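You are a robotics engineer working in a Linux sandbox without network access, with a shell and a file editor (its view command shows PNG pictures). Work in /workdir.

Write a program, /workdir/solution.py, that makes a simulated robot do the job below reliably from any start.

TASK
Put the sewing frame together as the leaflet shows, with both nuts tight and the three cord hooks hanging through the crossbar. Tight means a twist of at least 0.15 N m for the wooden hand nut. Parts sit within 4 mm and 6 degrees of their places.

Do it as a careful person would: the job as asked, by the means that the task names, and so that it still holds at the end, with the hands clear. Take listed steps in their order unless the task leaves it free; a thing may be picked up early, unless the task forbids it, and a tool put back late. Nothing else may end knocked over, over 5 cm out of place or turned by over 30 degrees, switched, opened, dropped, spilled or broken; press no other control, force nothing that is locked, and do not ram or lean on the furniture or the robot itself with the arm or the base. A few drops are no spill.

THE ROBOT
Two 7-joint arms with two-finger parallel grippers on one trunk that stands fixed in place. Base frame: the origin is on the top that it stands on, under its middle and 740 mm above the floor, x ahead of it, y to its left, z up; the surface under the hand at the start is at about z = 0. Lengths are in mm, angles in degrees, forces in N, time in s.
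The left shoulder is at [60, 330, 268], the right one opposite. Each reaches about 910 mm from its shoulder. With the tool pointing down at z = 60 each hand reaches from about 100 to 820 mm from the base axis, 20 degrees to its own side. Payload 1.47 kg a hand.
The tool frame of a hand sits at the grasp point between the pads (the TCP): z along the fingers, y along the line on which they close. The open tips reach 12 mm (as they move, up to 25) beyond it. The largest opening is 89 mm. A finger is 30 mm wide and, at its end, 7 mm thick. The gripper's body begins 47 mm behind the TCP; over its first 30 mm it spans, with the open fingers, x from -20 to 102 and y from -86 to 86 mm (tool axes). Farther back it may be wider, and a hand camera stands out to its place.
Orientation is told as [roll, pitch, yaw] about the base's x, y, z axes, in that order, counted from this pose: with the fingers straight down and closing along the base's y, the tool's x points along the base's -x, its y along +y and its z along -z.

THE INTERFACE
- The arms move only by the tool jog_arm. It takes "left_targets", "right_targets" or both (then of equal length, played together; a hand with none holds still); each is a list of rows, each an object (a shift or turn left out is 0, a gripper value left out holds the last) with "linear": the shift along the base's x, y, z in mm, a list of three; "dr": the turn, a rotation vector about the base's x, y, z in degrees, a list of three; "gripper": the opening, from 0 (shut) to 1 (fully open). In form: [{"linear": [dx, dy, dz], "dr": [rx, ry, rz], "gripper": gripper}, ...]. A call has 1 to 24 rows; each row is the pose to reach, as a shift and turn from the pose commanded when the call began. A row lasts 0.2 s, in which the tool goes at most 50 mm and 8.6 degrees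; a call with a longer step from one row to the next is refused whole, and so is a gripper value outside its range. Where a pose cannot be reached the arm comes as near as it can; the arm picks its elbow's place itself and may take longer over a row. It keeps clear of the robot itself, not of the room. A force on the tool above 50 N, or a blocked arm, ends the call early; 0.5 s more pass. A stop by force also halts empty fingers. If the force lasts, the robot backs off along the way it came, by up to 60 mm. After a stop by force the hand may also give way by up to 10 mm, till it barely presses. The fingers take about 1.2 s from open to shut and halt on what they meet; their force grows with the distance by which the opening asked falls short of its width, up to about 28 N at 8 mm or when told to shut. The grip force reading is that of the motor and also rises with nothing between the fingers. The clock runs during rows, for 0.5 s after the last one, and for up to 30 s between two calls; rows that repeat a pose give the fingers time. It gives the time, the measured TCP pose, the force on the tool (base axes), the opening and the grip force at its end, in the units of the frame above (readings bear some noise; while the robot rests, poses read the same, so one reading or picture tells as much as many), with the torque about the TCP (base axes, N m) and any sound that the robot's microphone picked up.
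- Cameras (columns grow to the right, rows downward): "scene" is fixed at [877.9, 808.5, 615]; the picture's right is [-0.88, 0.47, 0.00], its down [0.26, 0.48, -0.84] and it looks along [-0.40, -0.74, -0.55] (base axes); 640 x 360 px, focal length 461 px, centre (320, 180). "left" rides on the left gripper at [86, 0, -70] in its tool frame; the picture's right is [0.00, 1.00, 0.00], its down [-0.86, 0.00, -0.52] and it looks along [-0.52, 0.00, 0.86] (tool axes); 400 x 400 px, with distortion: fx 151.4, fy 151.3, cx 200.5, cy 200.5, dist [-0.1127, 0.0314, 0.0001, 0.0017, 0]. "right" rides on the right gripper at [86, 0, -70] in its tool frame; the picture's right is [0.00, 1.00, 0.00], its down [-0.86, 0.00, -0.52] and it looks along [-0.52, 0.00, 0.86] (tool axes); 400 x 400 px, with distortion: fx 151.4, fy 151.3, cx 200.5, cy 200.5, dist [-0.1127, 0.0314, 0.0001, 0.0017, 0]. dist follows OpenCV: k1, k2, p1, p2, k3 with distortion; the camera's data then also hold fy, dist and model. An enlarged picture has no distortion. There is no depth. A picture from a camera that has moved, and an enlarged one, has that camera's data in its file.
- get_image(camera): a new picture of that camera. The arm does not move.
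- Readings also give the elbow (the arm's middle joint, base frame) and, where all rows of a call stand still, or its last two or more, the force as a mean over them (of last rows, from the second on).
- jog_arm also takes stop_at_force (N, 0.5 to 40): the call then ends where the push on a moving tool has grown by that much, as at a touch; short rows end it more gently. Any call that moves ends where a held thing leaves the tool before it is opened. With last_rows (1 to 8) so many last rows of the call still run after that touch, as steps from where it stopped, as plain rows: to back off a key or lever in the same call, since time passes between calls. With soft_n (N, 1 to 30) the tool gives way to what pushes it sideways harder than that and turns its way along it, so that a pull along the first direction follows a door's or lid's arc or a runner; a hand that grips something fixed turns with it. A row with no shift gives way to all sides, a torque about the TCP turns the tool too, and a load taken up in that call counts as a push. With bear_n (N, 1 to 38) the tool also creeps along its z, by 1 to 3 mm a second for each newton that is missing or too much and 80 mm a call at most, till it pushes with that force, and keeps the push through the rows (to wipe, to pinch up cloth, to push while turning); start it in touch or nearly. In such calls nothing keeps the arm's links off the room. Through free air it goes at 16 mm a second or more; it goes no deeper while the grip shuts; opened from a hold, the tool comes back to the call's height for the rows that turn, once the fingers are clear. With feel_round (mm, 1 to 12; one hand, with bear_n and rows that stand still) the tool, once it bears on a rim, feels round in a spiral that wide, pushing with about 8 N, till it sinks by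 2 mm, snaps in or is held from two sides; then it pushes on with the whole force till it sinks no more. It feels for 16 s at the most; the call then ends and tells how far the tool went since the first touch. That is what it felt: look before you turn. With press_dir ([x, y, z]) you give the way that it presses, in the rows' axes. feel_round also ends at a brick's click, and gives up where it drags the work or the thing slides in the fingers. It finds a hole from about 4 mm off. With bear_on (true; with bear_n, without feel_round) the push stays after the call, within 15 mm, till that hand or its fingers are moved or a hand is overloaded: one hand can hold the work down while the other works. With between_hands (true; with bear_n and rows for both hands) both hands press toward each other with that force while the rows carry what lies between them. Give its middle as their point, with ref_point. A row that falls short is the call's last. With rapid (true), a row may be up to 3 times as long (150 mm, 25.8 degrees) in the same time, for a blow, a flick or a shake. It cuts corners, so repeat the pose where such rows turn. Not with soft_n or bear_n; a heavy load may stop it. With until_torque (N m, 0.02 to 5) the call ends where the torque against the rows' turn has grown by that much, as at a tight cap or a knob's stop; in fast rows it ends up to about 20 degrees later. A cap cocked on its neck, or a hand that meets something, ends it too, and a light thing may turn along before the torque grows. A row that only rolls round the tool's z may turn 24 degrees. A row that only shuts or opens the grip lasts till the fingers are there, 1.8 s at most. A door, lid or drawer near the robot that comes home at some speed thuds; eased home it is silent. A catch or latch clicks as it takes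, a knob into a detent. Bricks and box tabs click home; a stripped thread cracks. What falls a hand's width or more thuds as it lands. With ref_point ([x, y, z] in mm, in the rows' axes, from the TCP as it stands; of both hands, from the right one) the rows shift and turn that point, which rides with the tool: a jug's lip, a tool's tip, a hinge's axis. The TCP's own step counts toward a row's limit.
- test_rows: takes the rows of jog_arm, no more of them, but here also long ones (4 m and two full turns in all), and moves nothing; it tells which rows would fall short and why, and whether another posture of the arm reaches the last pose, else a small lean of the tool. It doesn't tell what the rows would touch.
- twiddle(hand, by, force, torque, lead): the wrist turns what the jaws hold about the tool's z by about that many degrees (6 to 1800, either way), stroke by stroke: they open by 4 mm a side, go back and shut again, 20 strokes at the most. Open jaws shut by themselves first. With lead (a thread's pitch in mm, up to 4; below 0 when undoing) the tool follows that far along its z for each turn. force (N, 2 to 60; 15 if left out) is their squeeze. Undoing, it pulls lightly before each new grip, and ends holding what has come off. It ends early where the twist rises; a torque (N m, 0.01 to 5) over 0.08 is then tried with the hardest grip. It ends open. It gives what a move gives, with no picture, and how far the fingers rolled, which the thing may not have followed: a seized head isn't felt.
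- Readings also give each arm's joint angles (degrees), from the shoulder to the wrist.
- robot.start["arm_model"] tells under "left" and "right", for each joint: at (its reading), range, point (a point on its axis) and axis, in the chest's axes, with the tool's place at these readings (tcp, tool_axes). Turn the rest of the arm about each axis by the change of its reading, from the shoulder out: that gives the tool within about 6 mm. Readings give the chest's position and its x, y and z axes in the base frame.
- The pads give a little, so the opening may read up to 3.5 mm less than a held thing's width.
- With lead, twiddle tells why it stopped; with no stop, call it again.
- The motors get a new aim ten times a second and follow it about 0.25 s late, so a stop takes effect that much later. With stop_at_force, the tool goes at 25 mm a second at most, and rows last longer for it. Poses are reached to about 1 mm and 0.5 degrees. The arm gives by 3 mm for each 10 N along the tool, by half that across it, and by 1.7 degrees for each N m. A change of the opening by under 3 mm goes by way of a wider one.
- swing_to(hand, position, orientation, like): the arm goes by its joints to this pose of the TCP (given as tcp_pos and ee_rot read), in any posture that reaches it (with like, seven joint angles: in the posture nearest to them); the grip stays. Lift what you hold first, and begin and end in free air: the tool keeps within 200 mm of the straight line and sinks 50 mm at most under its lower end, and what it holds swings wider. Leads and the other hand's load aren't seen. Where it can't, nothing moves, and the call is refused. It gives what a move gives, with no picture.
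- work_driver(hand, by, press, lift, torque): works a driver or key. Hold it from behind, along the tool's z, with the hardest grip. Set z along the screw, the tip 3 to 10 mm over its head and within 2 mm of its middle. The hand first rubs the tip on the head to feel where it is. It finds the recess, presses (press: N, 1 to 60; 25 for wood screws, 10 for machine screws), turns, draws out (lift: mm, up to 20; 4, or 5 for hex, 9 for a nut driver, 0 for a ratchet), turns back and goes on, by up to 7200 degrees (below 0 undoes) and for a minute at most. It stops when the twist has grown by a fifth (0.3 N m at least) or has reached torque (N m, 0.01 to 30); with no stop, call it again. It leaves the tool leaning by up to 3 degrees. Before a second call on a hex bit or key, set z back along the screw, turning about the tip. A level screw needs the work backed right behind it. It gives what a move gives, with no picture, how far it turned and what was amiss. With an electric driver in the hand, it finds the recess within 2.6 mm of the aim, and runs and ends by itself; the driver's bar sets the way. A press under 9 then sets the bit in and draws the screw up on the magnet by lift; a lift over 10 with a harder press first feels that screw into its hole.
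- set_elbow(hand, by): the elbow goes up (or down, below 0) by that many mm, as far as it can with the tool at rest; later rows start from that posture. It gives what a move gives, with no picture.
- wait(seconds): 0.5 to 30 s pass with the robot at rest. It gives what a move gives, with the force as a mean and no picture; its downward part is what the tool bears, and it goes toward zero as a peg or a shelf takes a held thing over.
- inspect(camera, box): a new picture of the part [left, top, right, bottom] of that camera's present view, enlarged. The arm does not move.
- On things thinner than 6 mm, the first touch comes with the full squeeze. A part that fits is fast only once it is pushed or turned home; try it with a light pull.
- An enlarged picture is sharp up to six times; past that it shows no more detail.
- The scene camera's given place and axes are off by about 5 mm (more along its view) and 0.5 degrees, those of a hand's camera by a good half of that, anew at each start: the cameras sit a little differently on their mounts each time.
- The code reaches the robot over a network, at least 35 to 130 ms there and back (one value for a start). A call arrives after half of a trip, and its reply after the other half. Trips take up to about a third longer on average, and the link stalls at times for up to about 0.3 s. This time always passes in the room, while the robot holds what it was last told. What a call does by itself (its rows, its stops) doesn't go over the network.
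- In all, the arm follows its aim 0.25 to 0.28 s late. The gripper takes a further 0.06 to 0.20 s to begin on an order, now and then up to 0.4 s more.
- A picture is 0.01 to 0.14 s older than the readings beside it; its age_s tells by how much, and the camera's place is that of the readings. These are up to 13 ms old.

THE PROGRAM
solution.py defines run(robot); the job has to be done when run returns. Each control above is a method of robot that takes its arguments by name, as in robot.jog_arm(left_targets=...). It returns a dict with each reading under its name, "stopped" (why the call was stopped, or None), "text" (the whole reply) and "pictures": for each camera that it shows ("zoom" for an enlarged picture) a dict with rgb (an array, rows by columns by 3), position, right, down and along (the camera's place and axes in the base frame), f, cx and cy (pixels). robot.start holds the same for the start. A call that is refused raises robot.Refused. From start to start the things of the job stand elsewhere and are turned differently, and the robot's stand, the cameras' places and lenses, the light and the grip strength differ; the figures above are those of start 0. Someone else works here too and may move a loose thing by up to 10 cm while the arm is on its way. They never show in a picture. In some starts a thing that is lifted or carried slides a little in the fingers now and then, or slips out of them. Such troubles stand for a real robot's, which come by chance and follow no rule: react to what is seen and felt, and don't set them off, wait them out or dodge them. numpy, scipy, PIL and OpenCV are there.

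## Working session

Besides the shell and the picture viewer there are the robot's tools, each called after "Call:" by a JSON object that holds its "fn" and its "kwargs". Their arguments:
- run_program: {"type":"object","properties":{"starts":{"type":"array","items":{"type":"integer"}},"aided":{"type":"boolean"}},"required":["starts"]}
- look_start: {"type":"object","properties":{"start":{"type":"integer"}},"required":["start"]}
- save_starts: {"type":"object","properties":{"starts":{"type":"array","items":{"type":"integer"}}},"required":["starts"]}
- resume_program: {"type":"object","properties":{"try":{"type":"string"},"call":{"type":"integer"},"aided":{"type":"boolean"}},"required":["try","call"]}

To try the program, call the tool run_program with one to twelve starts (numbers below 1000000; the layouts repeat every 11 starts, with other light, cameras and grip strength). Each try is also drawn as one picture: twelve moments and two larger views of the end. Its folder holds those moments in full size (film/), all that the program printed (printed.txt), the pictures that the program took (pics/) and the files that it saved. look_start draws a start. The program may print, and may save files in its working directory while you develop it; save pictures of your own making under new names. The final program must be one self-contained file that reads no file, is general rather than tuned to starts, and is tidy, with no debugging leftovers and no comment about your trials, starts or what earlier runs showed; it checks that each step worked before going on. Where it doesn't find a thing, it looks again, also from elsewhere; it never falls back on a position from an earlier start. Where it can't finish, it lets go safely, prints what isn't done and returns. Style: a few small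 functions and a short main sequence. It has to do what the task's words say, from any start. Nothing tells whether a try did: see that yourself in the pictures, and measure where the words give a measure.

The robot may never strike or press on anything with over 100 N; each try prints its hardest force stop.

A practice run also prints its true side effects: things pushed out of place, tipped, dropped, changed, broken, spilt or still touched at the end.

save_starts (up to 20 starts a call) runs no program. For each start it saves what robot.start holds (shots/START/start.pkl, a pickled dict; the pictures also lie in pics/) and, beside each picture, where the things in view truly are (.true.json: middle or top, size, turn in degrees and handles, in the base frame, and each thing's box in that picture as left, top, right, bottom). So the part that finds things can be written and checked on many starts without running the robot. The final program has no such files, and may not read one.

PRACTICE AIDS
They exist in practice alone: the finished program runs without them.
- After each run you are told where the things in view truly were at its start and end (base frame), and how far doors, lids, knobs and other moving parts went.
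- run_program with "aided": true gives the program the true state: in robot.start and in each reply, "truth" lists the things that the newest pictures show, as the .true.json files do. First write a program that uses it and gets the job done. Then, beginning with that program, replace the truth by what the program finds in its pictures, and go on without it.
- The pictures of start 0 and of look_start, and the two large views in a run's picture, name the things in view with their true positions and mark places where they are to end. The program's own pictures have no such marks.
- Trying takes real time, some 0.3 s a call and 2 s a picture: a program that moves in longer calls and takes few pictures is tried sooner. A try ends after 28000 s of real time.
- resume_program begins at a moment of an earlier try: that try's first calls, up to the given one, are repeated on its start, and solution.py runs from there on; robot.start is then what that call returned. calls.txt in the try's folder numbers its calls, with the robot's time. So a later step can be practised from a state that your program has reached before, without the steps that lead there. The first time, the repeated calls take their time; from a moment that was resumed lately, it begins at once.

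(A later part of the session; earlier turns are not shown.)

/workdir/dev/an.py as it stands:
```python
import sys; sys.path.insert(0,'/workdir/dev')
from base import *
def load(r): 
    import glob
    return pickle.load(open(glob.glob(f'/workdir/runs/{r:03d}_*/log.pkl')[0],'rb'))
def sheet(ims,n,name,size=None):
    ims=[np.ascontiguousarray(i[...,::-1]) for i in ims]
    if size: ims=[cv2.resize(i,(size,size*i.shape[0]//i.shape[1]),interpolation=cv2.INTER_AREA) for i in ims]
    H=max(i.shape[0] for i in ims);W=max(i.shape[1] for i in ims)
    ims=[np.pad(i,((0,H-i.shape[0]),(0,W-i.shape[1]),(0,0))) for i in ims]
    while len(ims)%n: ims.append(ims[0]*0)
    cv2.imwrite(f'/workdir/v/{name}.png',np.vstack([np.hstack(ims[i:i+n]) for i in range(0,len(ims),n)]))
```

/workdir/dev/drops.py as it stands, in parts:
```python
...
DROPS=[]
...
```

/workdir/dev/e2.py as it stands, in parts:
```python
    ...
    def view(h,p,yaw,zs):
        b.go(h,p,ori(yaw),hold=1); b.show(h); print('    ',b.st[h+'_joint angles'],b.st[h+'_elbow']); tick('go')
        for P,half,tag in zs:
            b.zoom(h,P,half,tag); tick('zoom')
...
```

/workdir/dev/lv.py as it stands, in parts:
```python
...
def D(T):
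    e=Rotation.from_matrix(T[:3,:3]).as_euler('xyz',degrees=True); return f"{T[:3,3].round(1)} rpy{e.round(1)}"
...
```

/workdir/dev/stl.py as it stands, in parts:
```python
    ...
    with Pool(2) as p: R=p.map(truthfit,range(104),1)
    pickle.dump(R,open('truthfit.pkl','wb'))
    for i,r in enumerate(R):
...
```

Call:
{"fn": "run_program", "kwargs": {"starts": [32,33,34,35,36,37,38,39,40,41,42,43], "aided": false}}

```text
start 32: the program ran to its end; ended at 863 s after 374 calls; force stops 0; side effects: none; picture: runs/018_start32/film.png
truly, at the start (base frame, mm): upright middle [388.0, -158.0, 121.0], turned 90.0 degrees; upright middle [388.0, -78.0, 121.0], turned 90.0 degrees; collar middle [513.0, -158.0, 18.0], turned 90.0 degrees; collar middle [513.0, -78.0, 18.0], turned 90.0 degrees; crossbar middle [538.0, 127.0, 27.0], turned 90.0 degrees; cord hook middle [353.0, 327.0, 57.0], turned 90.0 degrees; cord hook middle [353.0, 372.0, 57.0], turned 90.0 degrees; cord hook middle [353.0, 417.0, 57.0], turned 90.0 degrees; fence strip middle [538.0, 372.0, 23.0], turned 90.0 degrees; wooden hand nut middle [453.0, 332.0, 20.0], turned 90.0 degrees; wooden hand nut middle [453.0, 412.0, 20.0], turned 90.0 degrees; frame bed middle [398.0, 127.0, 30.0], turned 90.0 degrees; green work board middle [448.0, 127.0, 38.0], turned 90.0 degrees; leaflet middle [174.0, 23.0, 133.0], turned 91.0 degrees
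truly, at the end (base frame, mm): upright middle [433.0, 15.0, 125.0], turned 89.0 degrees; upright middle [434.0, 239.0, 125.0], turned 88.0 degrees; collar middle [434.0, 15.0, 188.0], turned 88.0 degrees; collar middle [434.0, 238.0, 188.0], turned 89.0 degrees; crossbar middle [433.0, 126.0, 201.0], turned 90.0 degrees; cord hook middle [432.0, 78.0, 189.0], turned 90.0 degrees; cord hook middle [434.0, 127.0, 189.0], turned 91.0 degrees; cord hook middle [433.0, 176.0, 189.0], turned 90.0 degrees; fence strip middle [433.0, 127.0, 50.0], turned 90.0 degrees; wooden hand nut middle [433.0, 15.0, 216.0], turned 135.0 degrees; wooden hand nut middle [434.0, 239.0, 216.0], turned 76.0 degrees; frame bed middle [398.0, 127.0, 30.0], turned 90.0 degrees; green work board middle [448.0, 127.0, 38.0], turned 90.0 degrees

start 33: the program ran to its end; ended at 925 s after 409 calls; force stops 0; side effects: none; picture: runs/018_start33/film.png
truly, at the start (base frame, mm): upright middle [388.0, -158.0, 121.0], turned 90.0 degrees; upright middle [388.0, -78.0, 121.0], turned 90.0 degrees; collar middle [513.0, -158.0, 18.0], turned 90.0 degrees; collar middle [513.0, -78.0, 18.0], turned 90.0 degrees; crossbar middle [538.0, 127.0, 27.0], turned 90.0 degrees; cord hook middle [353.0, 327.0, 57.0], turned 90.0 degrees; cord hook middle [353.0, 372.0, 57.0], turned 90.0 degrees; cord hook middle [353.0, 417.0, 57.0], turned 90.0 degrees; fence strip middle [538.0, 372.0, 23.0], turned 90.0 degrees; wooden hand nut middle [453.0, 332.0, 20.0], turned 90.0 degrees; wooden hand nut middle [453.0, 412.0, 20.0], turned 90.0 degrees; leaflet middle [180.0, 4.0, 133.0], turned 90.0 degrees; frame bed middle [398.0, 127.0, 30.0], turned 90.0 degrees; green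 work board middle [448.0, 127.0, 38.0], turned 90.0 degrees
truly, at the end (base frame, mm): upright middle [432.0, 15.0, 125.0], turned 90.0 degrees; upright middle [434.0, 239.0, 125.0], turned 88.0 degrees; collar middle [433.0, 15.0, 188.0], turned 85.0 degrees; collar middle [433.0, 239.0, 188.0], turned 89.0 degrees; crossbar middle [433.0, 126.0, 201.0], turned 90.0 degrees; cord hook middle [434.0, 77.0, 189.0], turned 90.0 degrees; cord hook middle [432.0, 127.0, 189.0], turned 90.0 degrees; cord hook middle [433.0, 176.0, 189.0], turned 90.0 degrees; fence strip middle [432.0, 127.0, 50.0], turned 90.0 degrees; wooden hand nut middle [432.0, 15.0, 216.0], turned 139.0 degrees; wooden hand nut middle [434.0, 239.0, 216.0], turned 75.0 degrees; frame bed middle [398.0, 127.0, 30.0], turned 90.0 degrees; green work board middle [448.0, 127.0, 38.0], turned 90.0 degrees

start 34: the program ran to its end; ended at 819 s after 331 calls; force stops 0; side effects: none; picture: runs/018_start34/film.png
truly, at the start (base frame, mm): upright middle [388.0, -358.0, 121.0], turned 90.0 degrees; upright middle [388.0, -278.0, 121.0], turned 90.0 degrees; collar middle [513.0, -358.0, 18.0], turned 90.0 degrees; collar middle [513.0, -278.0, 18.0], turned 90.0 degrees; crossbar middle [538.0, -73.0, 27.0], turned 90.0 degrees; cord hook middle [353.0, 127.0, 57.0], turned 90.0 degrees; cord hook middle [353.0, 172.0, 57.0], turned 90.0 degrees; cord hook middle [353.0, 217.0, 57.0], turned 90.0 degrees; fence strip middle [538.0, 172.0, 23.0], turned 90.0 degrees; wooden hand nut middle [453.0, 132.0, 20.0], turned 90.0 degrees; wooden hand nut middle [453.0, 212.0, 20.0], turned 90.0 degrees; frame bed middle [398.0, -73.0, 30.0], turned 90.0 degrees;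 leaflet middle [171.0, 26.0, 133.0], turned 90.0 degrees; green work board middle [448.0, -73.0, 38.0], turned 90.0 degrees
truly, at the end (base frame, mm): upright middle [433.0, -185.0, 125.0], turned 90.0 degrees; upright middle [433.0, 39.0, 125.0], turned 88.0 degrees; collar middle [434.0, -185.0, 188.0], turned 88.0 degrees; collar middle [433.0, 38.0, 188.0], turned 96.0 degrees; crossbar middle [433.0, -74.0, 201.0], turned 90.0 degrees; cord hook middle [434.0, -123.0, 189.0], turned 90.0 degrees; cord hook middle [433.0, -74.0, 189.0], turned 90.0 degrees; cord hook middle [433.0, -23.0, 189.0], turned 90.0 degrees; fence strip middle [433.0, -73.0, 50.0], turned 90.0 degrees; wooden hand nut middle [433.0, -185.0, 216.0], turned 136.0 degrees; wooden hand nut middle [433.0, 39.0, 216.0], turned 76.0 degrees; blue paste cloth middle [268.0, 570.0, 27.0]; rag tray middle [163.0, 582.0, 7.0], turned 90.0 degrees; frame bed middle [398.0, -73.0, 30.0], turned 90.0 degrees

start 35: the program ran to its end; ended at 865 s after 353 calls; force stops 0; side effects: none; picture: runs/018_start35/film.png
truly, at the start (base frame, mm): upright middle [388.0, -258.0, 121.0], turned 90.0 degrees; upright middle [388.0, -178.0, 121.0], turned 90.0 degrees; collar middle [513.0, -258.0, 18.0], turned 90.0 degrees; collar middle [513.0, -178.0, 18.0], turned 90.0 degrees; crossbar middle [538.0, 27.0, 27.0], turned 90.0 degrees; cord hook middle [353.0, 227.0, 57.0], turned 90.0 degrees; cord hook middle [353.0, 272.0, 57.0], turned 90.0 degrees; cord hook middle [353.0, 317.0, 57.0], turned 90.0 degrees; fence strip middle [538.0, 272.0, 23.0], turned 90.0 degrees; wooden hand nut middle [453.0, 232.0, 20.0], turned 90.0 degrees; wooden hand nut middle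 [453.0, 312.0, 20.0], turned 90.0 degrees; frame bed middle [398.0, 27.0, 30.0], turned 90.0 degrees; green work board middle [448.0, 27.0, 38.0], turned 90.0 degrees; leaflet middle [171.0, 10.0, 133.0], turned 87.0 degrees
truly, at the end (base frame, mm): upright middle [433.0, -85.0, 125.0], turned 89.0 degrees; upright middle [434.0, 139.0, 125.0], turned 88.0 degrees; collar middle [433.0, -84.0, 188.0], turned 87.0 degrees; collar middle [434.0, 138.0, 188.0], turned 90.0 degrees; crossbar middle [433.0, 27.0, 201.0], turned 90.0 degrees; cord hook middle [433.0, -22.0, 189.0], turned 90.0 degrees; cord hook middle [434.0, 27.0, 189.0], turned 90.0 degrees; cord hook middle [434.0, 77.0, 189.0], turned 90.0 degrees; fence strip middle [434.0, 27.0, 50.0], turned 90.0 degrees; wooden hand nut middle [433.0, -85.0, 216.0], turned 136.0 degrees; wooden hand nut middle [434.0, 139.0, 216.0], turned 74.0 degrees; blue paste cloth middle [267.0, 670.0, 27.0]

start 36: the program ran to its end; ended at 853 s after 351 calls; force stops 0; side effects: none; picture: runs/018_start36/film.png
truly, at the start (base frame, mm): upright middle [388.0, -258.0, 121.0], turned 90.0 degrees; upright middle [388.0, -178.0, 121.0], turned 90.0 degrees; collar middle [513.0, -258.0, 18.0], turned 90.0 degrees; collar middle [513.0, -178.0, 18.0], turned 90.0 degrees; crossbar middle [538.0, 27.0, 27.0], turned 90.0 degrees; cord hook middle [353.0, 227.0, 57.0], turned 90.0 degrees; cord hook middle [353.0, 272.0, 57.0], turned 90.0 degrees; cord hook middle [353.0, 317.0, 57.0], turned 90.0 degrees; fence strip middle [538.0, 272.0, 23.0], turned 90.0 degrees; wooden hand nut middle [453.0, 232.0, 20.0], turned 90.0 degrees; wooden hand nut middle [453.0, 312.0, 20.0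], turned 90.0 degrees; frame bed middle [398.0, 27.0, 30.0], turned 90.0 degrees; leaflet middle [175.0, 22.0, 133.0], turned 90.0 degrees; green work board middle [448.0, 27.0, 38.0], turned 90.0 degrees
truly, at the end (base frame, mm): upright middle [433.0, -85.0, 125.0], turned 89.0 degrees; upright middle [433.0, 139.0, 125.0], turned 88.0 degrees; collar middle [433.0, -86.0, 188.0], turned 88.0 degrees; collar middle [434.0, 139.0, 188.0], turned 92.0 degrees; crossbar middle [433.0, 26.0, 201.0], turned 90.0 degrees; cord hook middle [433.0, -23.0, 189.0], turned 90.0 degrees; cord hook middle [433.0, 26.0, 189.0], turned 89.0 degrees; cord hook middle [434.0, 76.0, 189.0], turned 90.0 degrees; fence strip middle [433.0, 27.0, 50.0], turned 90.0 degrees; wooden hand nut middle [433.0, -85.0, 216.0], turned 136.0 degrees; wooden hand nut middle [433.0, 139.0, 216.0], turned 76.0 degrees; blue paste cloth middle [268.0, 670.0, 27.0]

start 37: the program ran to its end; ended at 857 s after 349 calls; force stops 0; side effects: none; picture: runs/018_start37/film.png
truly, at the start (base frame, mm): upright middle [388.0, -258.0, 121.0], turned 90.0 degrees; upright middle [388.0, -178.0, 121.0], turned 90.0 degrees; collar middle [513.0, -258.0, 18.0], turned 90.0 degrees; collar middle [513.0, -178.0, 18.0], turned 90.0 degrees; crossbar middle [538.0, 27.0, 27.0], turned 90.0 degrees; cord hook middle [353.0, 227.0, 57.0], turned 90.0 degrees; cord hook middle [353.0, 272.0, 57.0], turned 90.0 degrees; cord hook middle [353.0, 317.0, 57.0], turned 90.0 degrees; fence strip middle [538.0, 272.0, 23.0], turned 90.0 degrees; wooden hand nut middle [453.0, 232.0, 20.0], turned 90.0 degrees; wooden hand nut middle [453.0, 312.0, 20.0], turned 90.0 degrees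; frame bed middle [398.0, 27.0, 30.0], turned 90.0 degrees; green work board middle [448.0, 27.0, 38.0], turned 90.0 degrees; leaflet middle [173.0, 7.0, 133.0], turned 91.0 degrees
truly, at the end (base frame, mm): upright middle [433.0, -85.0, 125.0], turned 89.0 degrees; upright middle [433.0, 139.0, 125.0], turned 88.0 degrees; collar middle [433.0, -84.0, 188.0], turned 89.0 degrees; collar middle [434.0, 139.0, 188.0], turned 90.0 degrees; crossbar middle [434.0, 27.0, 201.0], turned 90.0 degrees; cord hook middle [434.0, -24.0, 189.0], turned 90.0 degrees; cord hook middle [434.0, 27.0, 189.0], turned 90.0 degrees; cord hook middle [434.0, 76.0, 189.0], turned 90.0 degrees; fence strip middle [433.0, 27.0, 50.0], turned 90.0 degrees; wooden hand nut middle [433.0, -85.0, 216.0], turned 137.0 degrees; wooden hand nut middle [433.0, 139.0, 216.0], turned 76.0 degrees; blue paste cloth middle [268.0, 670.0, 27.0]

start 38: the program ran to its end; ended at 869 s after 376 calls; force stops 0; side effects: none; picture: runs/018_start38/film.png
truly, at the start (base frame, mm): upright middle [388.0, -358.0, 121.0], turned 90.0 degrees; upright middle [388.0, -278.0, 121.0], turned 90.0 degrees; collar middle [513.0, -358.0, 18.0], turned 90.0 degrees; collar middle [513.0, -278.0, 18.0], turned 90.0 degrees; crossbar middle [538.0, -73.0, 27.0], turned 90.0 degrees; cord hook middle [353.0, 127.0, 57.0], turned 90.0 degrees; cord hook middle [353.0, 172.0, 57.0], turned 90.0 degrees; cord hook middle [353.0, 217.0, 57.0], turned 90.0 degrees; fence strip middle [538.0, 172.0, 23.0], turned 90.0 degrees; wooden hand nut middle [453.0, 132.0, 20.0], turned 90.0 degrees; wooden hand nut middle [453.0, 212.0, 20.0], turned 90.0 degrees; frame bed middle [398.0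, -73.0, 30.0], turned 90.0 degrees; green work board middle [448.0, -73.0, 38.0], turned 90.0 degrees; leaflet middle [185.0, 45.0, 133.0], turned 90.0 degrees
truly, at the end (base frame, mm): upright middle [433.0, -185.0, 125.0], turned 89.0 degrees; upright middle [433.0, 39.0, 125.0], turned 88.0 degrees; collar middle [433.0, -184.0, 188.0], turned 88.0 degrees; collar middle [433.0, 39.0, 188.0], turned 90.0 degrees; crossbar middle [433.0, -73.0, 201.0], turned 90.0 degrees; cord hook middle [434.0, -123.0, 189.0], turned 90.0 degrees; cord hook middle [434.0, -74.0, 189.0], turned 90.0 degrees; cord hook middle [433.0, -22.0, 189.0], turned 91.0 degrees; fence strip middle [432.0, -72.0, 50.0], turned 90.0 degrees; wooden hand nut middle [433.0, -185.0, 216.0], turned 135.0 degrees; wooden hand nut middle [433.0, 39.0, 216.0], turned 75.0 degrees; blue paste cloth middle [267.0, 570.0, 27.0]; rag tray middle [163.0, 582.0, 7.0], turned 90.0 degrees

start 39: the program ran to its end; ended at 893 s after 366 calls; force stops 0; side effects: none; picture: runs/018_start39/film.png
truly, at the start (base frame, mm): upright middle [388.0, -258.0, 121.0], turned 90.0 degrees; upright middle [388.0, -178.0, 121.0], turned 90.0 degrees; collar middle [513.0, -258.0, 18.0], turned 90.0 degrees; collar middle [513.0, -178.0, 18.0], turned 90.0 degrees; crossbar middle [538.0, 27.0, 27.0], turned 90.0 degrees; cord hook middle [353.0, 227.0, 57.0], turned 90.0 degrees; cord hook middle [353.0, 272.0, 57.0], turned 90.0 degrees; cord hook middle [353.0, 317.0, 57.0], turned 90.0 degrees; fence strip middle [538.0, 272.0, 23.0], turned 90.0 degrees; wooden hand nut middle [453.0, 232.0, 20.0], turned 90.0 degrees; wooden hand nut middle [453.0, 312.0, 20.0],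 turned 90.0 degrees; frame bed middle [398.0, 27.0, 30.0], turned 90.0 degrees; green work board middle [448.0, 27.0, 38.0], turned 90.0 degrees; leaflet middle [168.0, 15.0, 133.0], turned 93.0 degrees
truly, at the end (base frame, mm): upright middle [433.0, -85.0, 125.0], turned 90.0 degrees; upright middle [433.0, 139.0, 125.0], turned 88.0 degrees; collar middle [434.0, -84.0, 188.0], turned 87.0 degrees; collar middle [433.0, 139.0, 188.0], turned 90.0 degrees; crossbar middle [433.0, 27.0, 201.0], turned 90.0 degrees; cord hook middle [434.0, -24.0, 189.0], turned 90.0 degrees; cord hook middle [433.0, 26.0, 189.0], turned 90.0 degrees; cord hook middle [434.0, 77.0, 189.0], turned 90.0 degrees; fence strip middle [433.0, 27.0, 50.0], turned 90.0 degrees; wooden hand nut middle [433.0, -85.0, 216.0], turned 136.0 degrees; wooden hand nut middle [433.0, 139.0, 216.0], turned 74.0 degrees; blue paste cloth middle [268.0, 670.0, 27.0]

start 40: the program ran to its end; ended at 871 s after 377 calls; force stops 0; side effects: none; picture: runs/018_start40/film.png
truly, at the start (base frame, mm): upright middle [388.0, -358.0, 121.0], turned 90.0 degrees; upright middle [388.0, -278.0, 121.0], turned 90.0 degrees; collar middle [513.0, -358.0, 18.0], turned 90.0 degrees; collar middle [513.0, -278.0, 18.0], turned 90.0 degrees; crossbar middle [538.0, -73.0, 27.0], turned 90.0 degrees; cord hook middle [353.0, 127.0, 57.0], turned 90.0 degrees; cord hook middle [353.0, 172.0, 57.0], turned 90.0 degrees; cord hook middle [353.0, 217.0, 57.0], turned 90.0 degrees; fence strip middle [538.0, 172.0, 23.0], turned 90.0 degrees; wooden hand nut middle [453.0, 132.0, 20.0], turned 90.0 degrees; wooden hand nut middle [453.0, 212.0, 20.0], turned 90.0 degrees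; leaflet middle [161.0, 40.0, 133.0], turned 89.0 degrees; frame bed middle [398.0, -73.0, 30.0], turned 90.0 degrees; green work board middle [448.0, -73.0, 38.0], turned 90.0 degrees
truly, at the end (base frame, mm): upright middle [434.0, -185.0, 125.0], turned 89.0 degrees; upright middle [433.0, 39.0, 125.0], turned 88.0 degrees; collar middle [433.0, -185.0, 188.0], turned 88.0 degrees; collar middle [433.0, 38.0, 188.0], turned 89.0 degrees; crossbar middle [434.0, -74.0, 201.0], turned 90.0 degrees; cord hook middle [435.0, -124.0, 189.0], turned 90.0 degrees; cord hook middle [433.0, -75.0, 189.0], turned 90.0 degrees; cord hook middle [434.0, -24.0, 189.0], turned 90.0 degrees; fence strip middle [433.0, -72.0, 50.0], turned 90.0 degrees; wooden hand nut middle [434.0, -185.0, 216.0], turned 136.0 degrees; wooden hand nut middle [433.0, 39.0, 216.0], turned 76.0 degrees; blue paste cloth middle [268.0, 570.0, 27.0]; rag tray middle [163.0, 582.0, 7.0], turned 90.0 degrees

start 41: the program ran to its end; ended at 905 s after 368 calls; force stops 0; side effects: none; picture: runs/018_start41/film.png
truly, at the start (base frame, mm): upright middle [388.0, -358.0, 121.0], turned 90.0 degrees; upright middle [388.0, -278.0, 121.0], turned 90.0 degrees; collar middle [513.0, -358.0, 18.0], turned 90.0 degrees; collar middle [513.0, -278.0, 18.0], turned 90.0 degrees; crossbar middle [538.0, -73.0, 27.0], turned 90.0 degrees; cord hook middle [353.0, 127.0, 57.0], turned 90.0 degrees; cord hook middle [353.0, 172.0, 57.0], turned 90.0 degrees; cord hook middle [353.0, 217.0, 57.0], turned 90.0 degrees; fence strip middle [538.0, 172.0, 23.0], turned 90.0 degrees; wooden hand nut middle [453.0, 132.0, 20.0], turned 90.0 degrees; wooden hand nut middle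 [453.0, 212.0, 20.0], turned 90.0 degrees; frame bed middle [398.0, -73.0, 30.0], turned 90.0 degrees; green work board middle [448.0, -73.0, 38.0], turned 90.0 degrees; leaflet middle [159.0, -23.0, 133.0], turned 90.0 degrees
truly, at the end (base frame, mm): upright middle [433.0, -185.0, 125.0], turned 89.0 degrees; upright middle [433.0, 39.0, 125.0], turned 88.0 degrees; collar middle [433.0, -185.0, 188.0], turned 88.0 degrees; collar middle [433.0, 38.0, 188.0], turned 90.0 degrees; crossbar middle [433.0, -73.0, 201.0], turned 90.0 degrees; cord hook middle [434.0, -123.0, 189.0], turned 90.0 degrees; cord hook middle [434.0, -73.0, 189.0], turned 90.0 degrees; cord hook middle [434.0, -22.0, 189.0], turned 90.0 degrees; fence strip middle [433.0, -73.0, 50.0], turned 90.0 degrees; wooden hand nut middle [433.0, -185.0, 216.0], turned 136.0 degrees; wooden hand nut middle [433.0, 39.0, 216.0], turned 75.0 degrees; blue paste cloth middle [267.0, 570.0, 27.0]; rag tray middle [163.0, 582.0, 7.0], turned 90.0 degrees
Trying again: the cord hook slipped out of the fingers.

start 42: the program ran to its end; ended at 882 s after 375 calls; force stops 0; side effects: none; picture: runs/018_start42/film.png
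truly, at the start (base frame, mm): upright middle [388.0, -258.0, 121.0], turned 90.0 degrees; upright middle [388.0, -178.0, 121.0], turned 90.0 degrees; collar middle [513.0, -258.0, 18.0], turned 90.0 degrees; collar middle [513.0, -178.0, 18.0], turned 90.0 degrees; crossbar middle [538.0, 27.0, 27.0], turned 90.0 degrees; cord hook middle [353.0, 227.0, 57.0], turned 90.0 degrees; cord hook middle [353.0, 272.0, 57.0], turned 90.0 degrees; cord hook middle [353.0, 317.0, 57.0], turned 90.0 degrees; fence strip middle [538.0, 272.0, 23.0], turned 90.0 degrees; wooden hand nut middle [453.0, 232.0, 20.0], turned 90.0 degrees; wooden hand nut middle [453.0, 312.0, 20.0], turned 90.0 degrees; frame bed middle [398.0, 27.0, 30.0], turned 90.0 degrees; leaflet middle [181.0, 45.0, 133.0], turned 90.0 degrees; green work board middle [448.0, 27.0, 38.0], turned 90.0 degrees
truly, at the end (base frame, mm): upright middle [433.0, -85.0, 125.0], turned 90.0 degrees; upright middle [433.0, 139.0, 125.0], turned 88.0 degrees; collar middle [433.0, -85.0, 188.0], turned 89.0 degrees; collar middle [434.0, 139.0, 188.0], turned 100.0 degrees; crossbar middle [433.0, 26.0, 201.0], turned 90.0 degrees; cord hook middle [434.0, -24.0, 189.0], turned 90.0 degrees; cord hook middle [434.0, 26.0, 189.0], turned 90.0 degrees; cord hook middle [434.0, 76.0, 189.0], turned 90.0 degrees; fence strip middle [433.0, 27.0, 50.0], turned 90.0 degrees; wooden hand nut middle [433.0, -85.0, 216.0], turned 136.0 degrees; wooden hand nut middle [433.0, 139.0, 216.0], turned 75.0 degrees; blue paste cloth middle [268.0, 670.0, 27.0]

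start 43: the program ran to its end; ended at 880 s after 393 calls; force stops 0; side effects: none; picture: runs/018_start43/film.png
truly, at the start (base frame, mm): upright middle [388.0, -158.0, 121.0], turned 90.0 degrees; upright middle [388.0, -78.0, 121.0], turned 90.0 degrees; collar middle [513.0, -158.0, 18.0], turned 90.0 degrees; collar middle [513.0, -78.0, 18.0], turned 90.0 degrees; crossbar middle [538.0, 127.0, 27.0], turned 90.0 degrees; cord hook middle [353.0, 327.0, 57.0], turned 90.0 degrees; cord hook middle [353.0, 372.0, 57.0], turned 90.0 degrees; cord hook middle [353.0, 417.0, 57.0], turned 90.0 degrees; fence strip middle [538.0, 372.0, 23.0], turned 90.0 degrees; wooden hand nut middle [453.0, 332.0, 20.0], turned 90.0 degrees; wooden hand nut middle [453.0, 412.0, 20.0], turned 90.0 degrees; leaflet middle [174.0, 23.0, 133.0], turned 91.0 degrees; frame bed middle [398.0, 127.0, 30.0], turned 90.0 degrees; green work board middle [448.0, 127.0, 38.0], turned 90.0 degrees
truly, at the end (base frame, mm): upright middle [433.0, 15.0, 125.0], turned 90.0 degrees; upright middle [433.0, 239.0, 125.0], turned 89.0 degrees; collar middle [434.0, 16.0, 188.0], turned 103.0 degrees; collar middle [433.0, 240.0, 188.0], turned 92.0 degrees; crossbar middle [433.0, 127.0, 201.0], turned 90.0 degrees; cord hook middle [434.0, 78.0, 189.0], turned 90.0 degrees; cord hook middle [434.0, 126.0, 189.0], turned 90.0 degrees; cord hook middle [433.0, 177.0, 189.0], turned 90.0 degrees; fence strip middle [433.0, 128.0, 50.0], turned 90.0 degrees; wooden hand nut middle [433.0, 15.0, 216.0], turned 138.0 degrees; wooden hand nut middle [433.0, 239.0, 216.0], turned 75.0 degrees; frame bed middle [398.0, 127.0, 30.0], turned 90.0 degrees; green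 work board middle [448.0, 127.0, 38.0], turned 90.0 degrees
```

View /workdir/runs/018_start41/film.png

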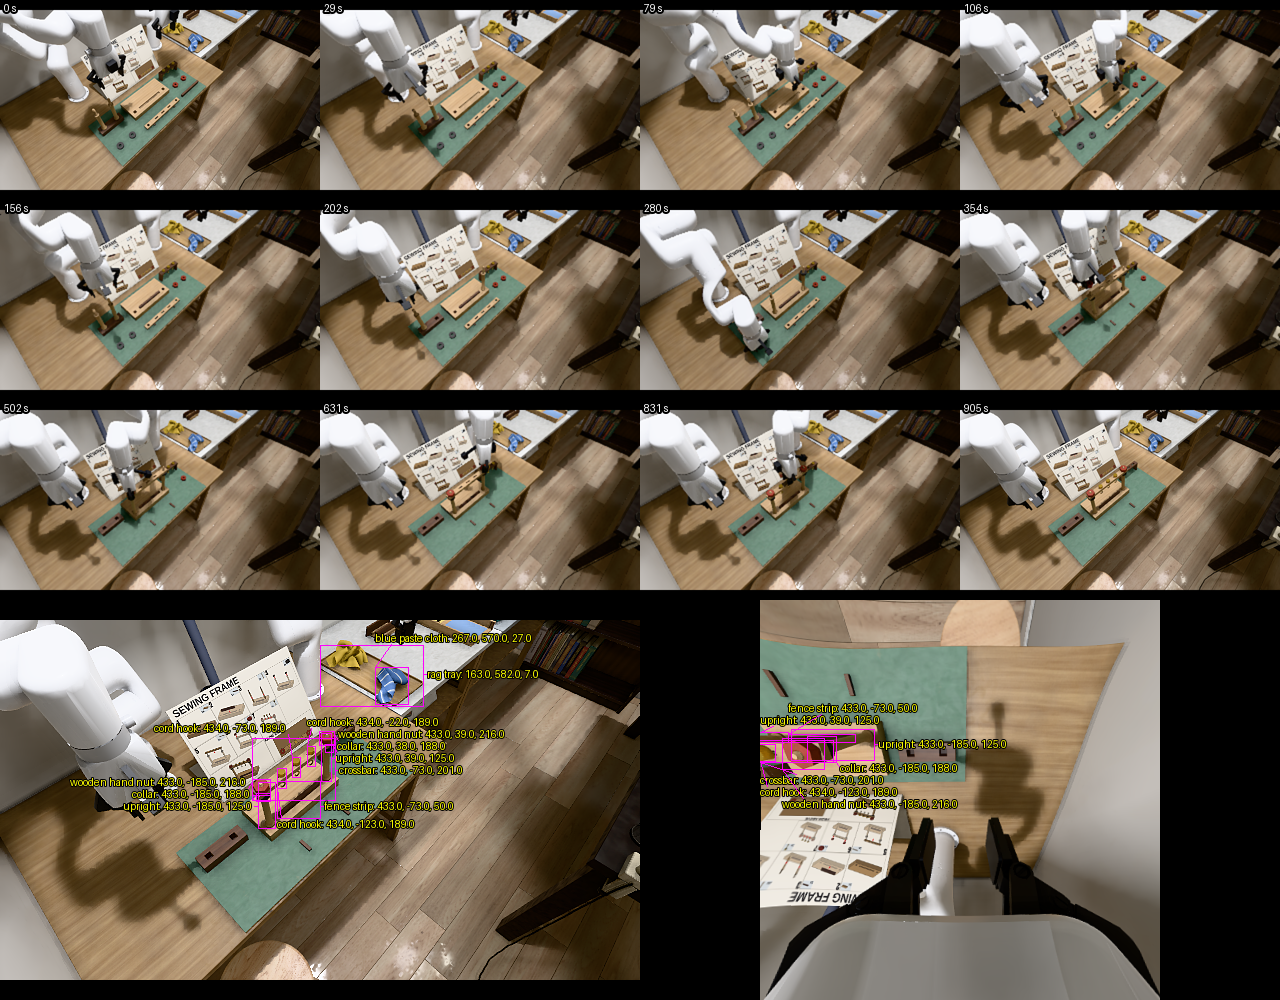

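```bash
cd /workdir/runs/018_start41; ls; wc -l calls.txt; grep -n -i "left\b.*tool\|slip" calls.txt | head; tail -90 calls.txt | cut -c1-110 | head -70; ls pics | wc -l
```

```text
calls.txt
film
film.png
pics
printed.txt
solution.py
368 calls.txt
279 738.5 s jog_arm
280 739.9 s jog_arm
281 747.4 s jog_arm
282 748.6 s jog_arm
283 750.3 s jog_arm
284 751.5 s jog_arm
285 751.6 s inspect
286 756.3 s jog_arm
287 756.4 s inspect
288 758.7 s jog_arm
289 758.8 s inspect
290 760.6 s jog_arm
291 761.6 s jog_arm
292 762.7 s jog_arm
293 763.7 s jog_arm
294 764.8 s jog_arm
295 765.8 s jog_arm
296 767.2 s jog_arm
297 771.9 s jog_arm
298 776.1 s jog_arm
299 776.2 s inspect
300 777.5 s inspect
301 780.2 s jog_arm
302 782.1 s jog_arm
303 784.5 s jog_arm
304 789.4 s jog_arm
305 790.7 s jog_arm
306 791.9 s jog_arm
307 792.2 s inspect
308 796.4 s jog_arm
309 796.5 s inspect
310 798.3 s jog_arm
311 798.4 s inspect
312 800.2 s jog_arm
313 801.3 s jog_arm
314 802.3 s jog_arm
315 803.4 s jog_arm
316 804.4 s jog_arm
317 805.4 s jog_arm
318 806.9 s jog_arm
319 811.5 s jog_arm
320 815.5 s jog_arm
321 815.7 s inspect
322 817.0 s inspect
323 819.6 s jog_arm
324 821.4 s jog_arm
325 822.5 s jog_arm
326 824.9 s jog_arm
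327 829.8 s jog_arm
328 831.0 s jog_arm
329 832.3 s jog_arm
330 832.4 s inspect
331 836.4 s jog_arm
332 836.5 s inspect
333 838.2 s jog_arm
334 838.4 s inspect
335 840.2 s jog_arm
336 841.2 s jog_arm
337 842.3 s jog_arm
338 843.4 s jog_arm
339 844.5 s jog_arm
340 845.9 s jog_arm
341 850.4 s jog_arm
342 852.0 s jog_arm
343 853.2 s jog_arm
344 856.9 s jog_arm
345 857.0 s inspect
346 860.3 s jog_arm
347 860.4 s inspect
348 864.3 s jog_arm
212
```

```bash
cd /workdir/runs/018_start41; ls pics | tail -20 | tr '\n' ' '; python - <<'E'
import glob,cv2,numpy as np
fs=sorted(glob.glob('pics/*.png'))[-9:-1]
ims=[cv2.resize(cv2.imread(f),(300,300)) for f in fs]
for im,f in zip(ims,fs): cv2.putText(im,f[5:],(5,20),0,0.6,(0,255,255),2)
cv2.imwrite('/workdir/v/a.png',np.vstack([np.hstack(ims[:4]),np.hstack(ims[4:])]))
E
cat /workdir/dev/drops.py; cat /workdir/dev/lv.py
```

```text
381_zoom.json 381_zoom.png 383_zoom.json 383_zoom.png 394_zoom.json 394_zoom.png 396_zoom.json 396_zoom.png 398_zoom.json 398_zoom.png 400_zoom.json 400_zoom.png 402_zoom.json 402_zoom.png 408_zoom.json 408_zoom.png 409_zoom.json 409_zoom.png 416_zoom.json 416_zoom.png from lv import *
DROPS=[]
for s in range(12):
    L=Log(17,s)
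    for d in L.L['drops']: d['L']=L; d['s']=s; DROPS.append(d)
DROPS.sort(key=lambda d:list(KINDS).index(d['kind']))
if __name__=='__main__':
    k=None
    for i,d in enumerate(DROPS):
        if d['kind']!=k: k=d['kind']; print('\n'+k)
        t=d['truth']
        print(f"{i}:s{d['s']} h{d['last'][2,3]:.0f} "+(f"d{norm(np.array(t['centre'][:2])-d['last'][:2,3]):.0f} z{t['centre'][2]:.0f} t{t.get('tilt')}" if t else 'none'),end=' | ')
import sys,pickle,glob
sys.path.insert(0,'/workdir/dev')
from sol import *
from an import sheet
np.set_printoptions(precision=2,suppress=True,linewidth=200)
KINDS={k.name:k for k in [*COUNTS,POST,HOOK]}
class Log:
    def __init__(s,run,start):
        s.dir=f'/workdir/runs/{run:03d}_start{start}'; s.L=pickle.load(open(s.dir+'/log.pkl','rb')); s.fits=s.L['fits']; s.calls=s.L['calls']
    def view(s,i,mount=None):
        e=s.L['views'][i]; p=dict(e['meta']); p['rgb']=np.ascontiguousarray(cv2.imdecode(e['jpg'],1)[...,::-1])
        last=[x for x in s.L['views'] if x['side']==e['side']][-1]
        v=View(p,last['mount'].copy() if mount is None else mount); v.solids=e.get('solids',[]); v.tool=e['tool']; v.own=e.get('own',[]); v.truth=e.get('truth'); v.side=e['side']; v.index=i
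        if 'held' in e: v.held=e['held']
        return v
    def show(s,idx,name='a',n=5,size=400,overlay=True):
        ims=[]
        for i in idx:
            v=s.view(i); im=v.picture['rgb'].copy(); tag=''
            for t,k,T,vs in s.fits:
                if i in vs and overlay:
                    tag=t+' '+k; v.own=KINDS[k].solid if k in('upright','cord hook') else []; im=draw(v,POST_TIP if k=='tip' else np.vstack([KINDS[k].edges,*(KINDS[k].hidden if t=='grasp' else [])]),T,im)
            cv2.putText(im,f'{i} {tag}',(3,14),0,.5,(255,0,0),1,cv2.LINE_AA); ims.append(im)
        sheet(ims,n,name,size)
def draw(v,edges,T,im=None):
    im=v.picture['rgb'].copy() if im is None else im
    pts,f,a,seen=trace(v,edges,T,.4)
    for u,s in zip(v.project(placed(T,pts)),seen): cv2.circle(im,(int(u[0]*16),int(u[1]*16)),18,(0,0,255) if s else (255,0,255),-1,cv2.LINE_AA,4)
    return im
def D(T):
    e=Rotation.from_matrix(T[:3,:3]).as_euler('xyz',degrees=True); return f"{T[:3,3].round(1)} rpy{e.round(1)}"
def G(T): return D(T@np.diag([-1.,1,-1,1]))
if __name__=='__main__':
    a=sys.argv; Log(int(a[1]),int(a[2])).show([int(x) for x in a[3:]],n=min(5,len(a)-3))
```

View /workdir/v/a.png

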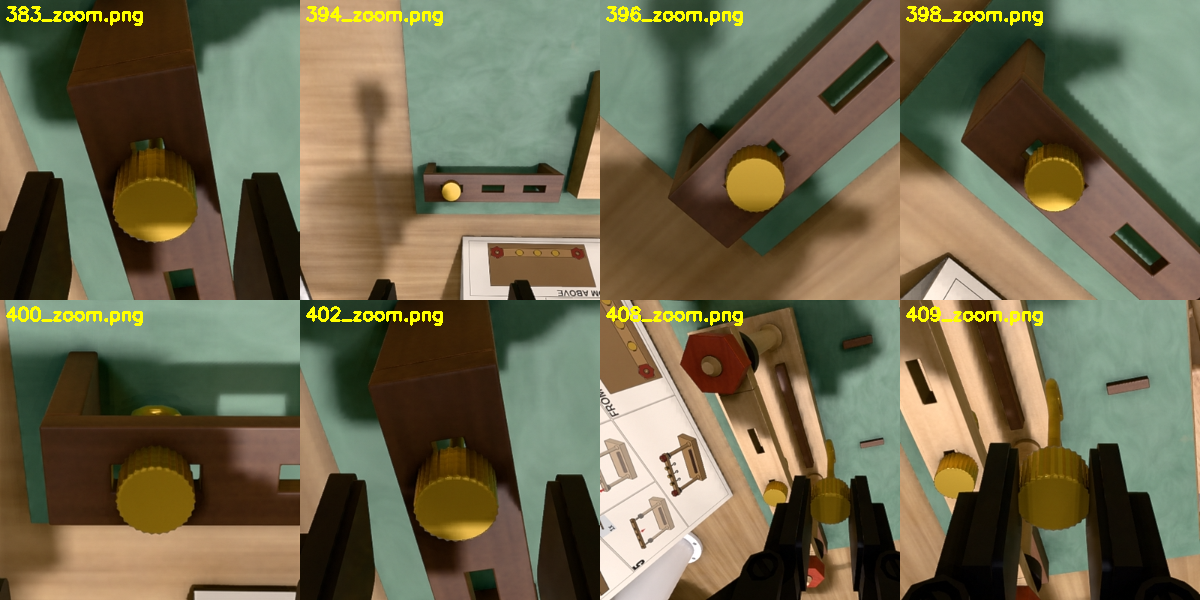

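```bash
cd /workdir/dev; export OMP_NUM_THREADS=1; python drops.py; cat dv.py; cat an.py | head -30; python - <<'E'
from drops import *
R=pickle.load(open('truthfit.pkl','rb'))
ims=[]
for i in range(70,82):
    d=DROPS[i]; 
    print(i, d['truth']['centre'], d['truth']['tilt'], R[i] and round(R[i][0],2), R[i] and D(R[i][1]))
    v=d['L'].view(d['near'][1]); im=v.picture['rgb'].copy(); cv2.putText(im,str(i),(3,14),0,.5,(255,0,0),1); ims.append(im)
print(ims[0].shape)
sheet(ims,4,'a',400)
E
```

```text
crossbar
0:s0 h249 d50 z19 t0 | 1:s1 h245 d12 z55 t0 | 2:s2 h245 d61 z19 t0 | 3:s3 h250 d59 z28 t4 | 4:s4 h246 d18 z64 t4 | 5:s5 h246 d12 z55 t0 | 6:s6 h245 d80 z28 t179 | 7:s7 h265 d35 z25 t3 | 8:s8 h246 d2 z180 t9 | 9:s9 h248 d46 z55 t180 | 10:s10 h246 d55 z55 t0 | 11:s11 h245 d18 z55 t0 | 
fence strip
12:s0 h85 d65 z59 t0 | 13:s1 h84 d78 z18 t90 | 14:s2 h85 d47 z23 t0 | 15:s3 h87 d58 z59 t0 | 16:s4 h88 d51 z59 t0 | 17:s5 h88 d55 z59 t0 | 18:s6 h85 d46 z59 t0 | 19:s7 h85 d67 z18 t90 | 20:s8 h85 d41 z18 t90 | 21:s9 h85 d87 z18 t90 | 22:s10 h86 d60 z23 t0 | 23:s11 h85 d43 z54 t90 | 
collar
24:s0 h122 d53 z18 t0 | 25:s0 h273 d45 z18 t0 | 26:s1 h239 d76 z18 t180 | 27:s1 h214 d39 z18 t0 | 28:s2 h274 d5 z229 t34 | 29:s2 h254 d40 z18 t0 | 30:s3 h200 d54 z18 t180 | 31:s3 h256 d52 z18 t0 | 32:s4 h274 d40 z54 t0 | 33:s4 h174 d48 z18 t0 | 34:s6 h122 d53 z18 t0 | 35:s6 h178 d47 z18 t0 | 36:s7 h182 d58 z18 t0 | 37:s7 h255 d53 z18 t0 | 38:s8 h275 d83 z30 t54 | 39:s8 h255 d46 z18 t0 | 40:s9 h160 d47 z18 t180 | 41:s9 h195 d38 z18 t0 | 42:s10 h169 d47 z18 t0 | 43:s10 h275 d10 z54 t0 | 44:s11 h84 d47 z18 t0 | 45:s11 h275 d84 z18 t180 | 
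hand nut
46:s0 h131 d103 z20 t180 | 47:s0 h196 d46 z20 t0 | 48:s1 h278 d101 z56 t180 | 49:s1 h194 d51 z20 t0 | 50:s2 h240 d74 z56 t180 | 51:s2 h275 d174 z29 t90 | 52:s3 h134 d100 z20 t180 | 53:s3 h272 d61 z20 t180 | 54:s4 h275 d66 z56 t0 | 55:s4 h274 d34 z20 t0 | 56:s5 h255 d53 z66 t38 | 57:s5 h274 d182 z29 t90 | 58:s6 h235 d49 z56 t0 | 59:s6 h215 d76 z20 t0 | 60:s7 h275 d43 z56 t180 | 61:s7 h265 d37 z20 t0 | 62:s8 h265 d109 z27 t152 | 63:s8 h274 d67 z20 t180 | 64:s9 h275 d148 z28 t30 | 65:s9 h276 d68 z29 t90 | 66:s10 h235 d21 z56 t180 | 67:s10 h256 d50 z20 t0 | 68:s11 h136 d216 z29 t90 | 69:s11 h275 d17 z70 t5 | 
upright
70:s0 h85 d44 z61 t91 | 71:s0 h85 d49 z121 t0 | 72:s1 h93 d117 z44 t105 | 73:s1 h85 d60 z58 t88 | 74:s2 h84 d61 z58 t88 | 75:s3 h84 d119 z131 t27 | 76:s4 h87 d119 z98 t38 | 77:s7 h88 d39 z59 t89 | 78:s8 h85 d48 z121 t0 | 79:s9 h82 d47 z61 t91 | 80:s9 h92 d102 z14 t92 | 81:s11 h85 d54 z59 t89 | 
cord hook
82:s1 h238 d44 z19 t81 | 83:s1 h212 d48 z26 t99 | 84:s2 h239 d38 z28 t101 | 85:s2 h245 d194 z14 t97 | 86:s3 h160 d45 z38 t34 | 87:s3 h239 d51 z31 t108 | 88:s4 h236 d29 z19 t81 | 89:s4 h122 d46 z57 t0 | 90:s5 h162 d108 z19 t81 | 91:s5 h225 d98 z19 t82 | 92:s6 h240 d566 z-733 t81 | 93:s6 h149 d31 z19 t81 | 94:s7 h238 d22 z32 t110 | 95:s7 h239 d30 z28 t103 | 96:s8 h226 d191 z38 t35 | 97:s8 h238 d215 z19 t81 | 98:s9 h239 d38 z19 t81 | 99:s9 h148 d70 z19 t81 | 100:s10 h239 d158 z-733 t81 | 101:s10 h121 d48 z57 t0 | 102:s11 h239 d34 z19 t81 | 103:s11 h135 d134 z31 t180 | from drops import *
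def dsheet(ids,which=(0,),n=6,size=270):
    ims=[]
    for w in which:
        for i in ids:
            d=DROPS[i]; vs=[d['v0']]+d['near']; im=d['L'].view(vs[min(w,len(vs)-1)]).picture['rgb'].copy(); cv2.putText(im,str(i),(3,24),0,.8,(255,0,0),2,cv2.LINE_AA); ims.append(im)
    sheet(ims,n,'a',size)
if __name__=='__main__': dsheet(eval(sys.argv[1]),eval(sys.argv[2]))
import sys; sys.path.insert(0,'/workdir/dev')
from base import *
def load(r): 
    import glob
    return pickle.load(open(glob.glob(f'/workdir/runs/{r:03d}_*/log.pkl')[0],'rb'))
def sheet(ims,n,name,size=None):
    ims=[np.ascontiguousarray(i[...,::-1]) for i in ims]
    if size: ims=[cv2.resize(i,(size,size*i.shape[0]//i.shape[1]),interpolation=cv2.INTER_AREA) for i in ims]
    H=max(i.shape[0] for i in ims);W=max(i.shape[1] for i in ims)
    ims=[np.pad(i,((0,H-i.shape[0]),(0,W-i.shape[1]),(0,0))) for i in ims]
    while len(ims)%n: ims.append(ims[0]*0)
    cv2.imwrite(f'/workdir/v/{name}.png',np.vstack([np.hstack(ims[i:i+n]) for i in range(0,len(ims),n)]))
70 [380.0, 211.0, 61.0] 91 0.39 [376.6 106.1  62.7] rpy[-100.7   84.   -12. ]
71 [388.0, -157.0, 121.0] 0 0.66 [ 386.9 -157.1   16.1] rpy[ 0.1 -0.1 31.5]
72 [389.0, 133.0, 44.0] 105 0.58 [385.   31.9  70. ] rpy[174.8  75.3 -97.8]
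73 [384.0, -177.0, 58.0] 88 0.49 [ 385.6 -281.7   54.8] rpy[-80.4  77.9   9.6]
74 [392.0, -78.0, 58.0] 88 0.5 [ 391.2 -183.9   55.6] rpy[ 84.4  71.4 174.5]
75 [384.0, -223.0, 131.0] 27 0.62 [ 388.6 -174.8   36.6] rpy[  -2.    27.1 -100.5]
76 [380.0, -180.0, 98.0] 38 0.6 [ 381.4 -114.4   15.9] rpy[ -0.4  38.5 -91.5]
77 [385.0, -147.0, 59.0] 89 0.46 [ 390.7 -251.9   56.1] rpy[ 80.7  80.3 173.4]
78 [388.0, -358.0, 121.0] 0 0.61 [ 387.  -359.8   16.6] rpy[  0.1   0.  151. ]
79 [386.0, 15.0, 61.0] 91 0.49 [387.2 -89.4  62. ] rpy[179.6  89.5 -90. ]
80 [286.0, -62.0, 14.0] 92 0.42 [ 284.2 -166.9   17.2] rpy[  95.6   73.3 -175.6]
81 [386.0, 47.0, 59.0] 89 0.51 [385.6 -58.1  56. ] rpy[-83.6  75.4   6.1]
(400, 400, 3)
```

View /workdir/v/a.png

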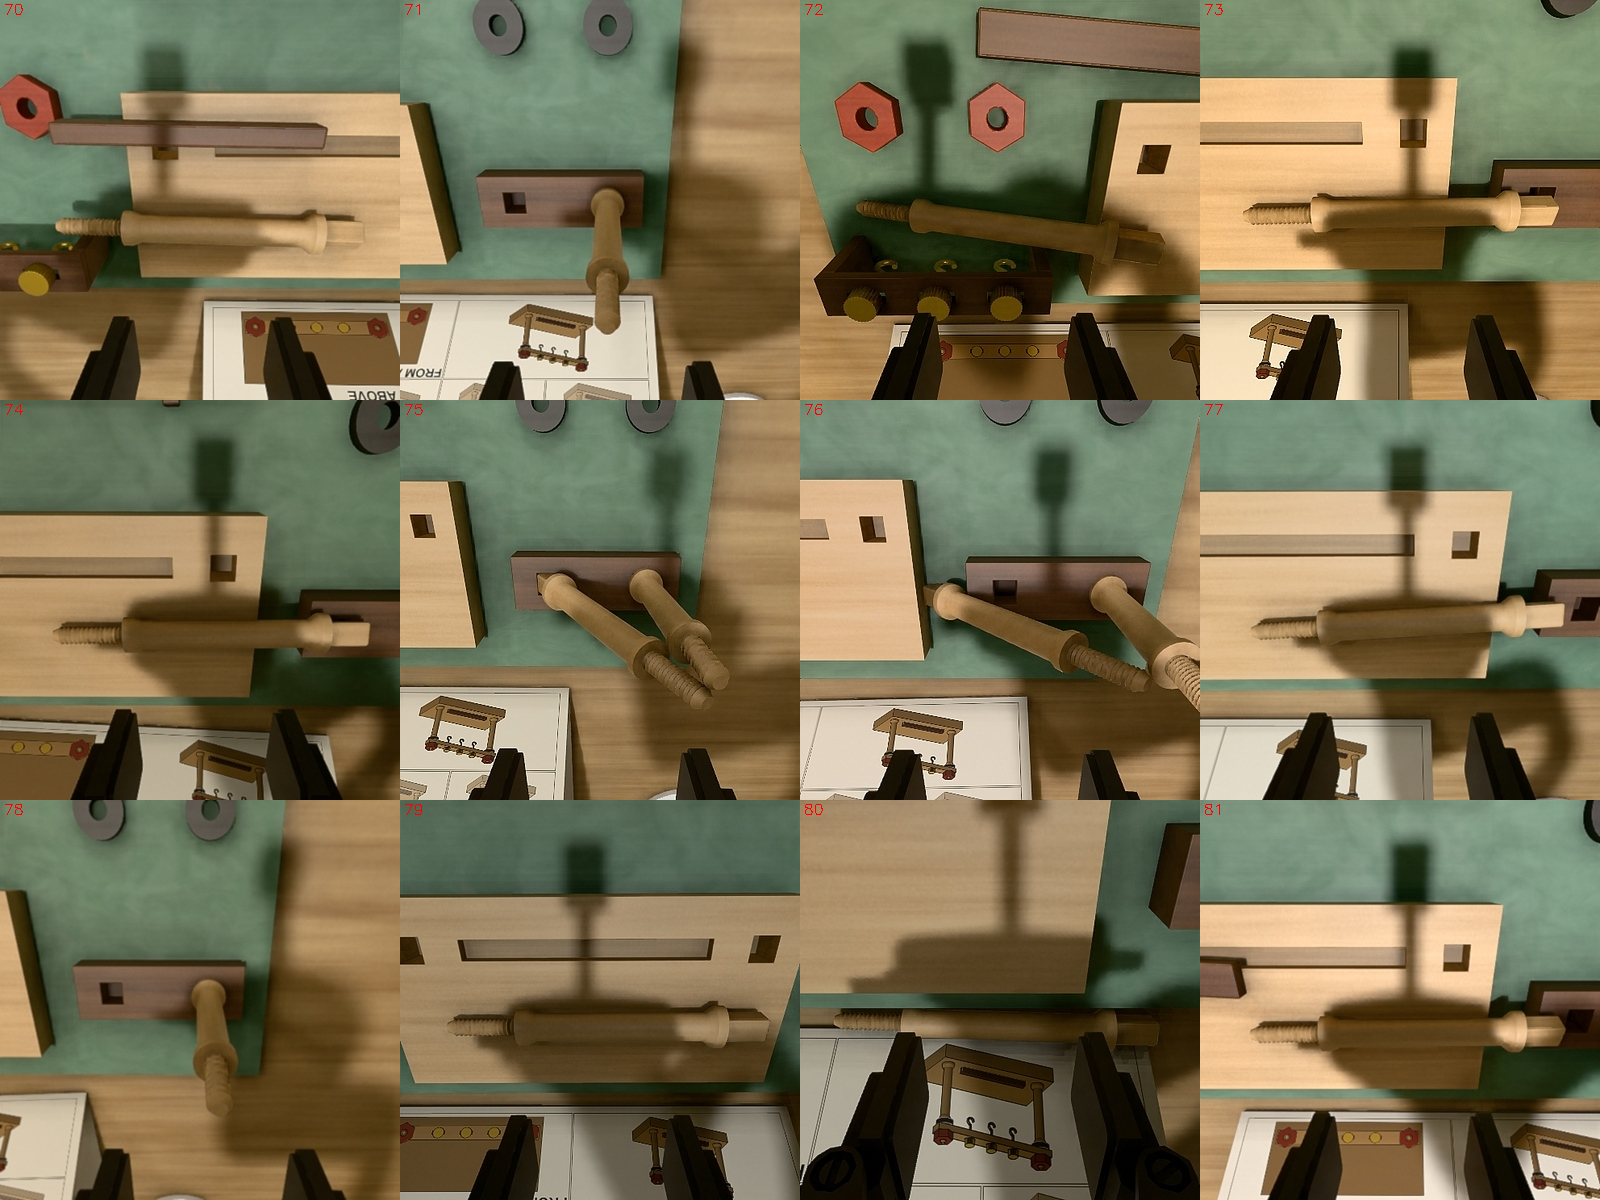

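```bash
cd /workdir/dev; export OMP_NUM_THREADS=1; python dv.py "[82,83,84,85,86,87,88,90,91,93,94,95,96,97,98,99,102,103]" "[2]"
```

```text
(no output)
```

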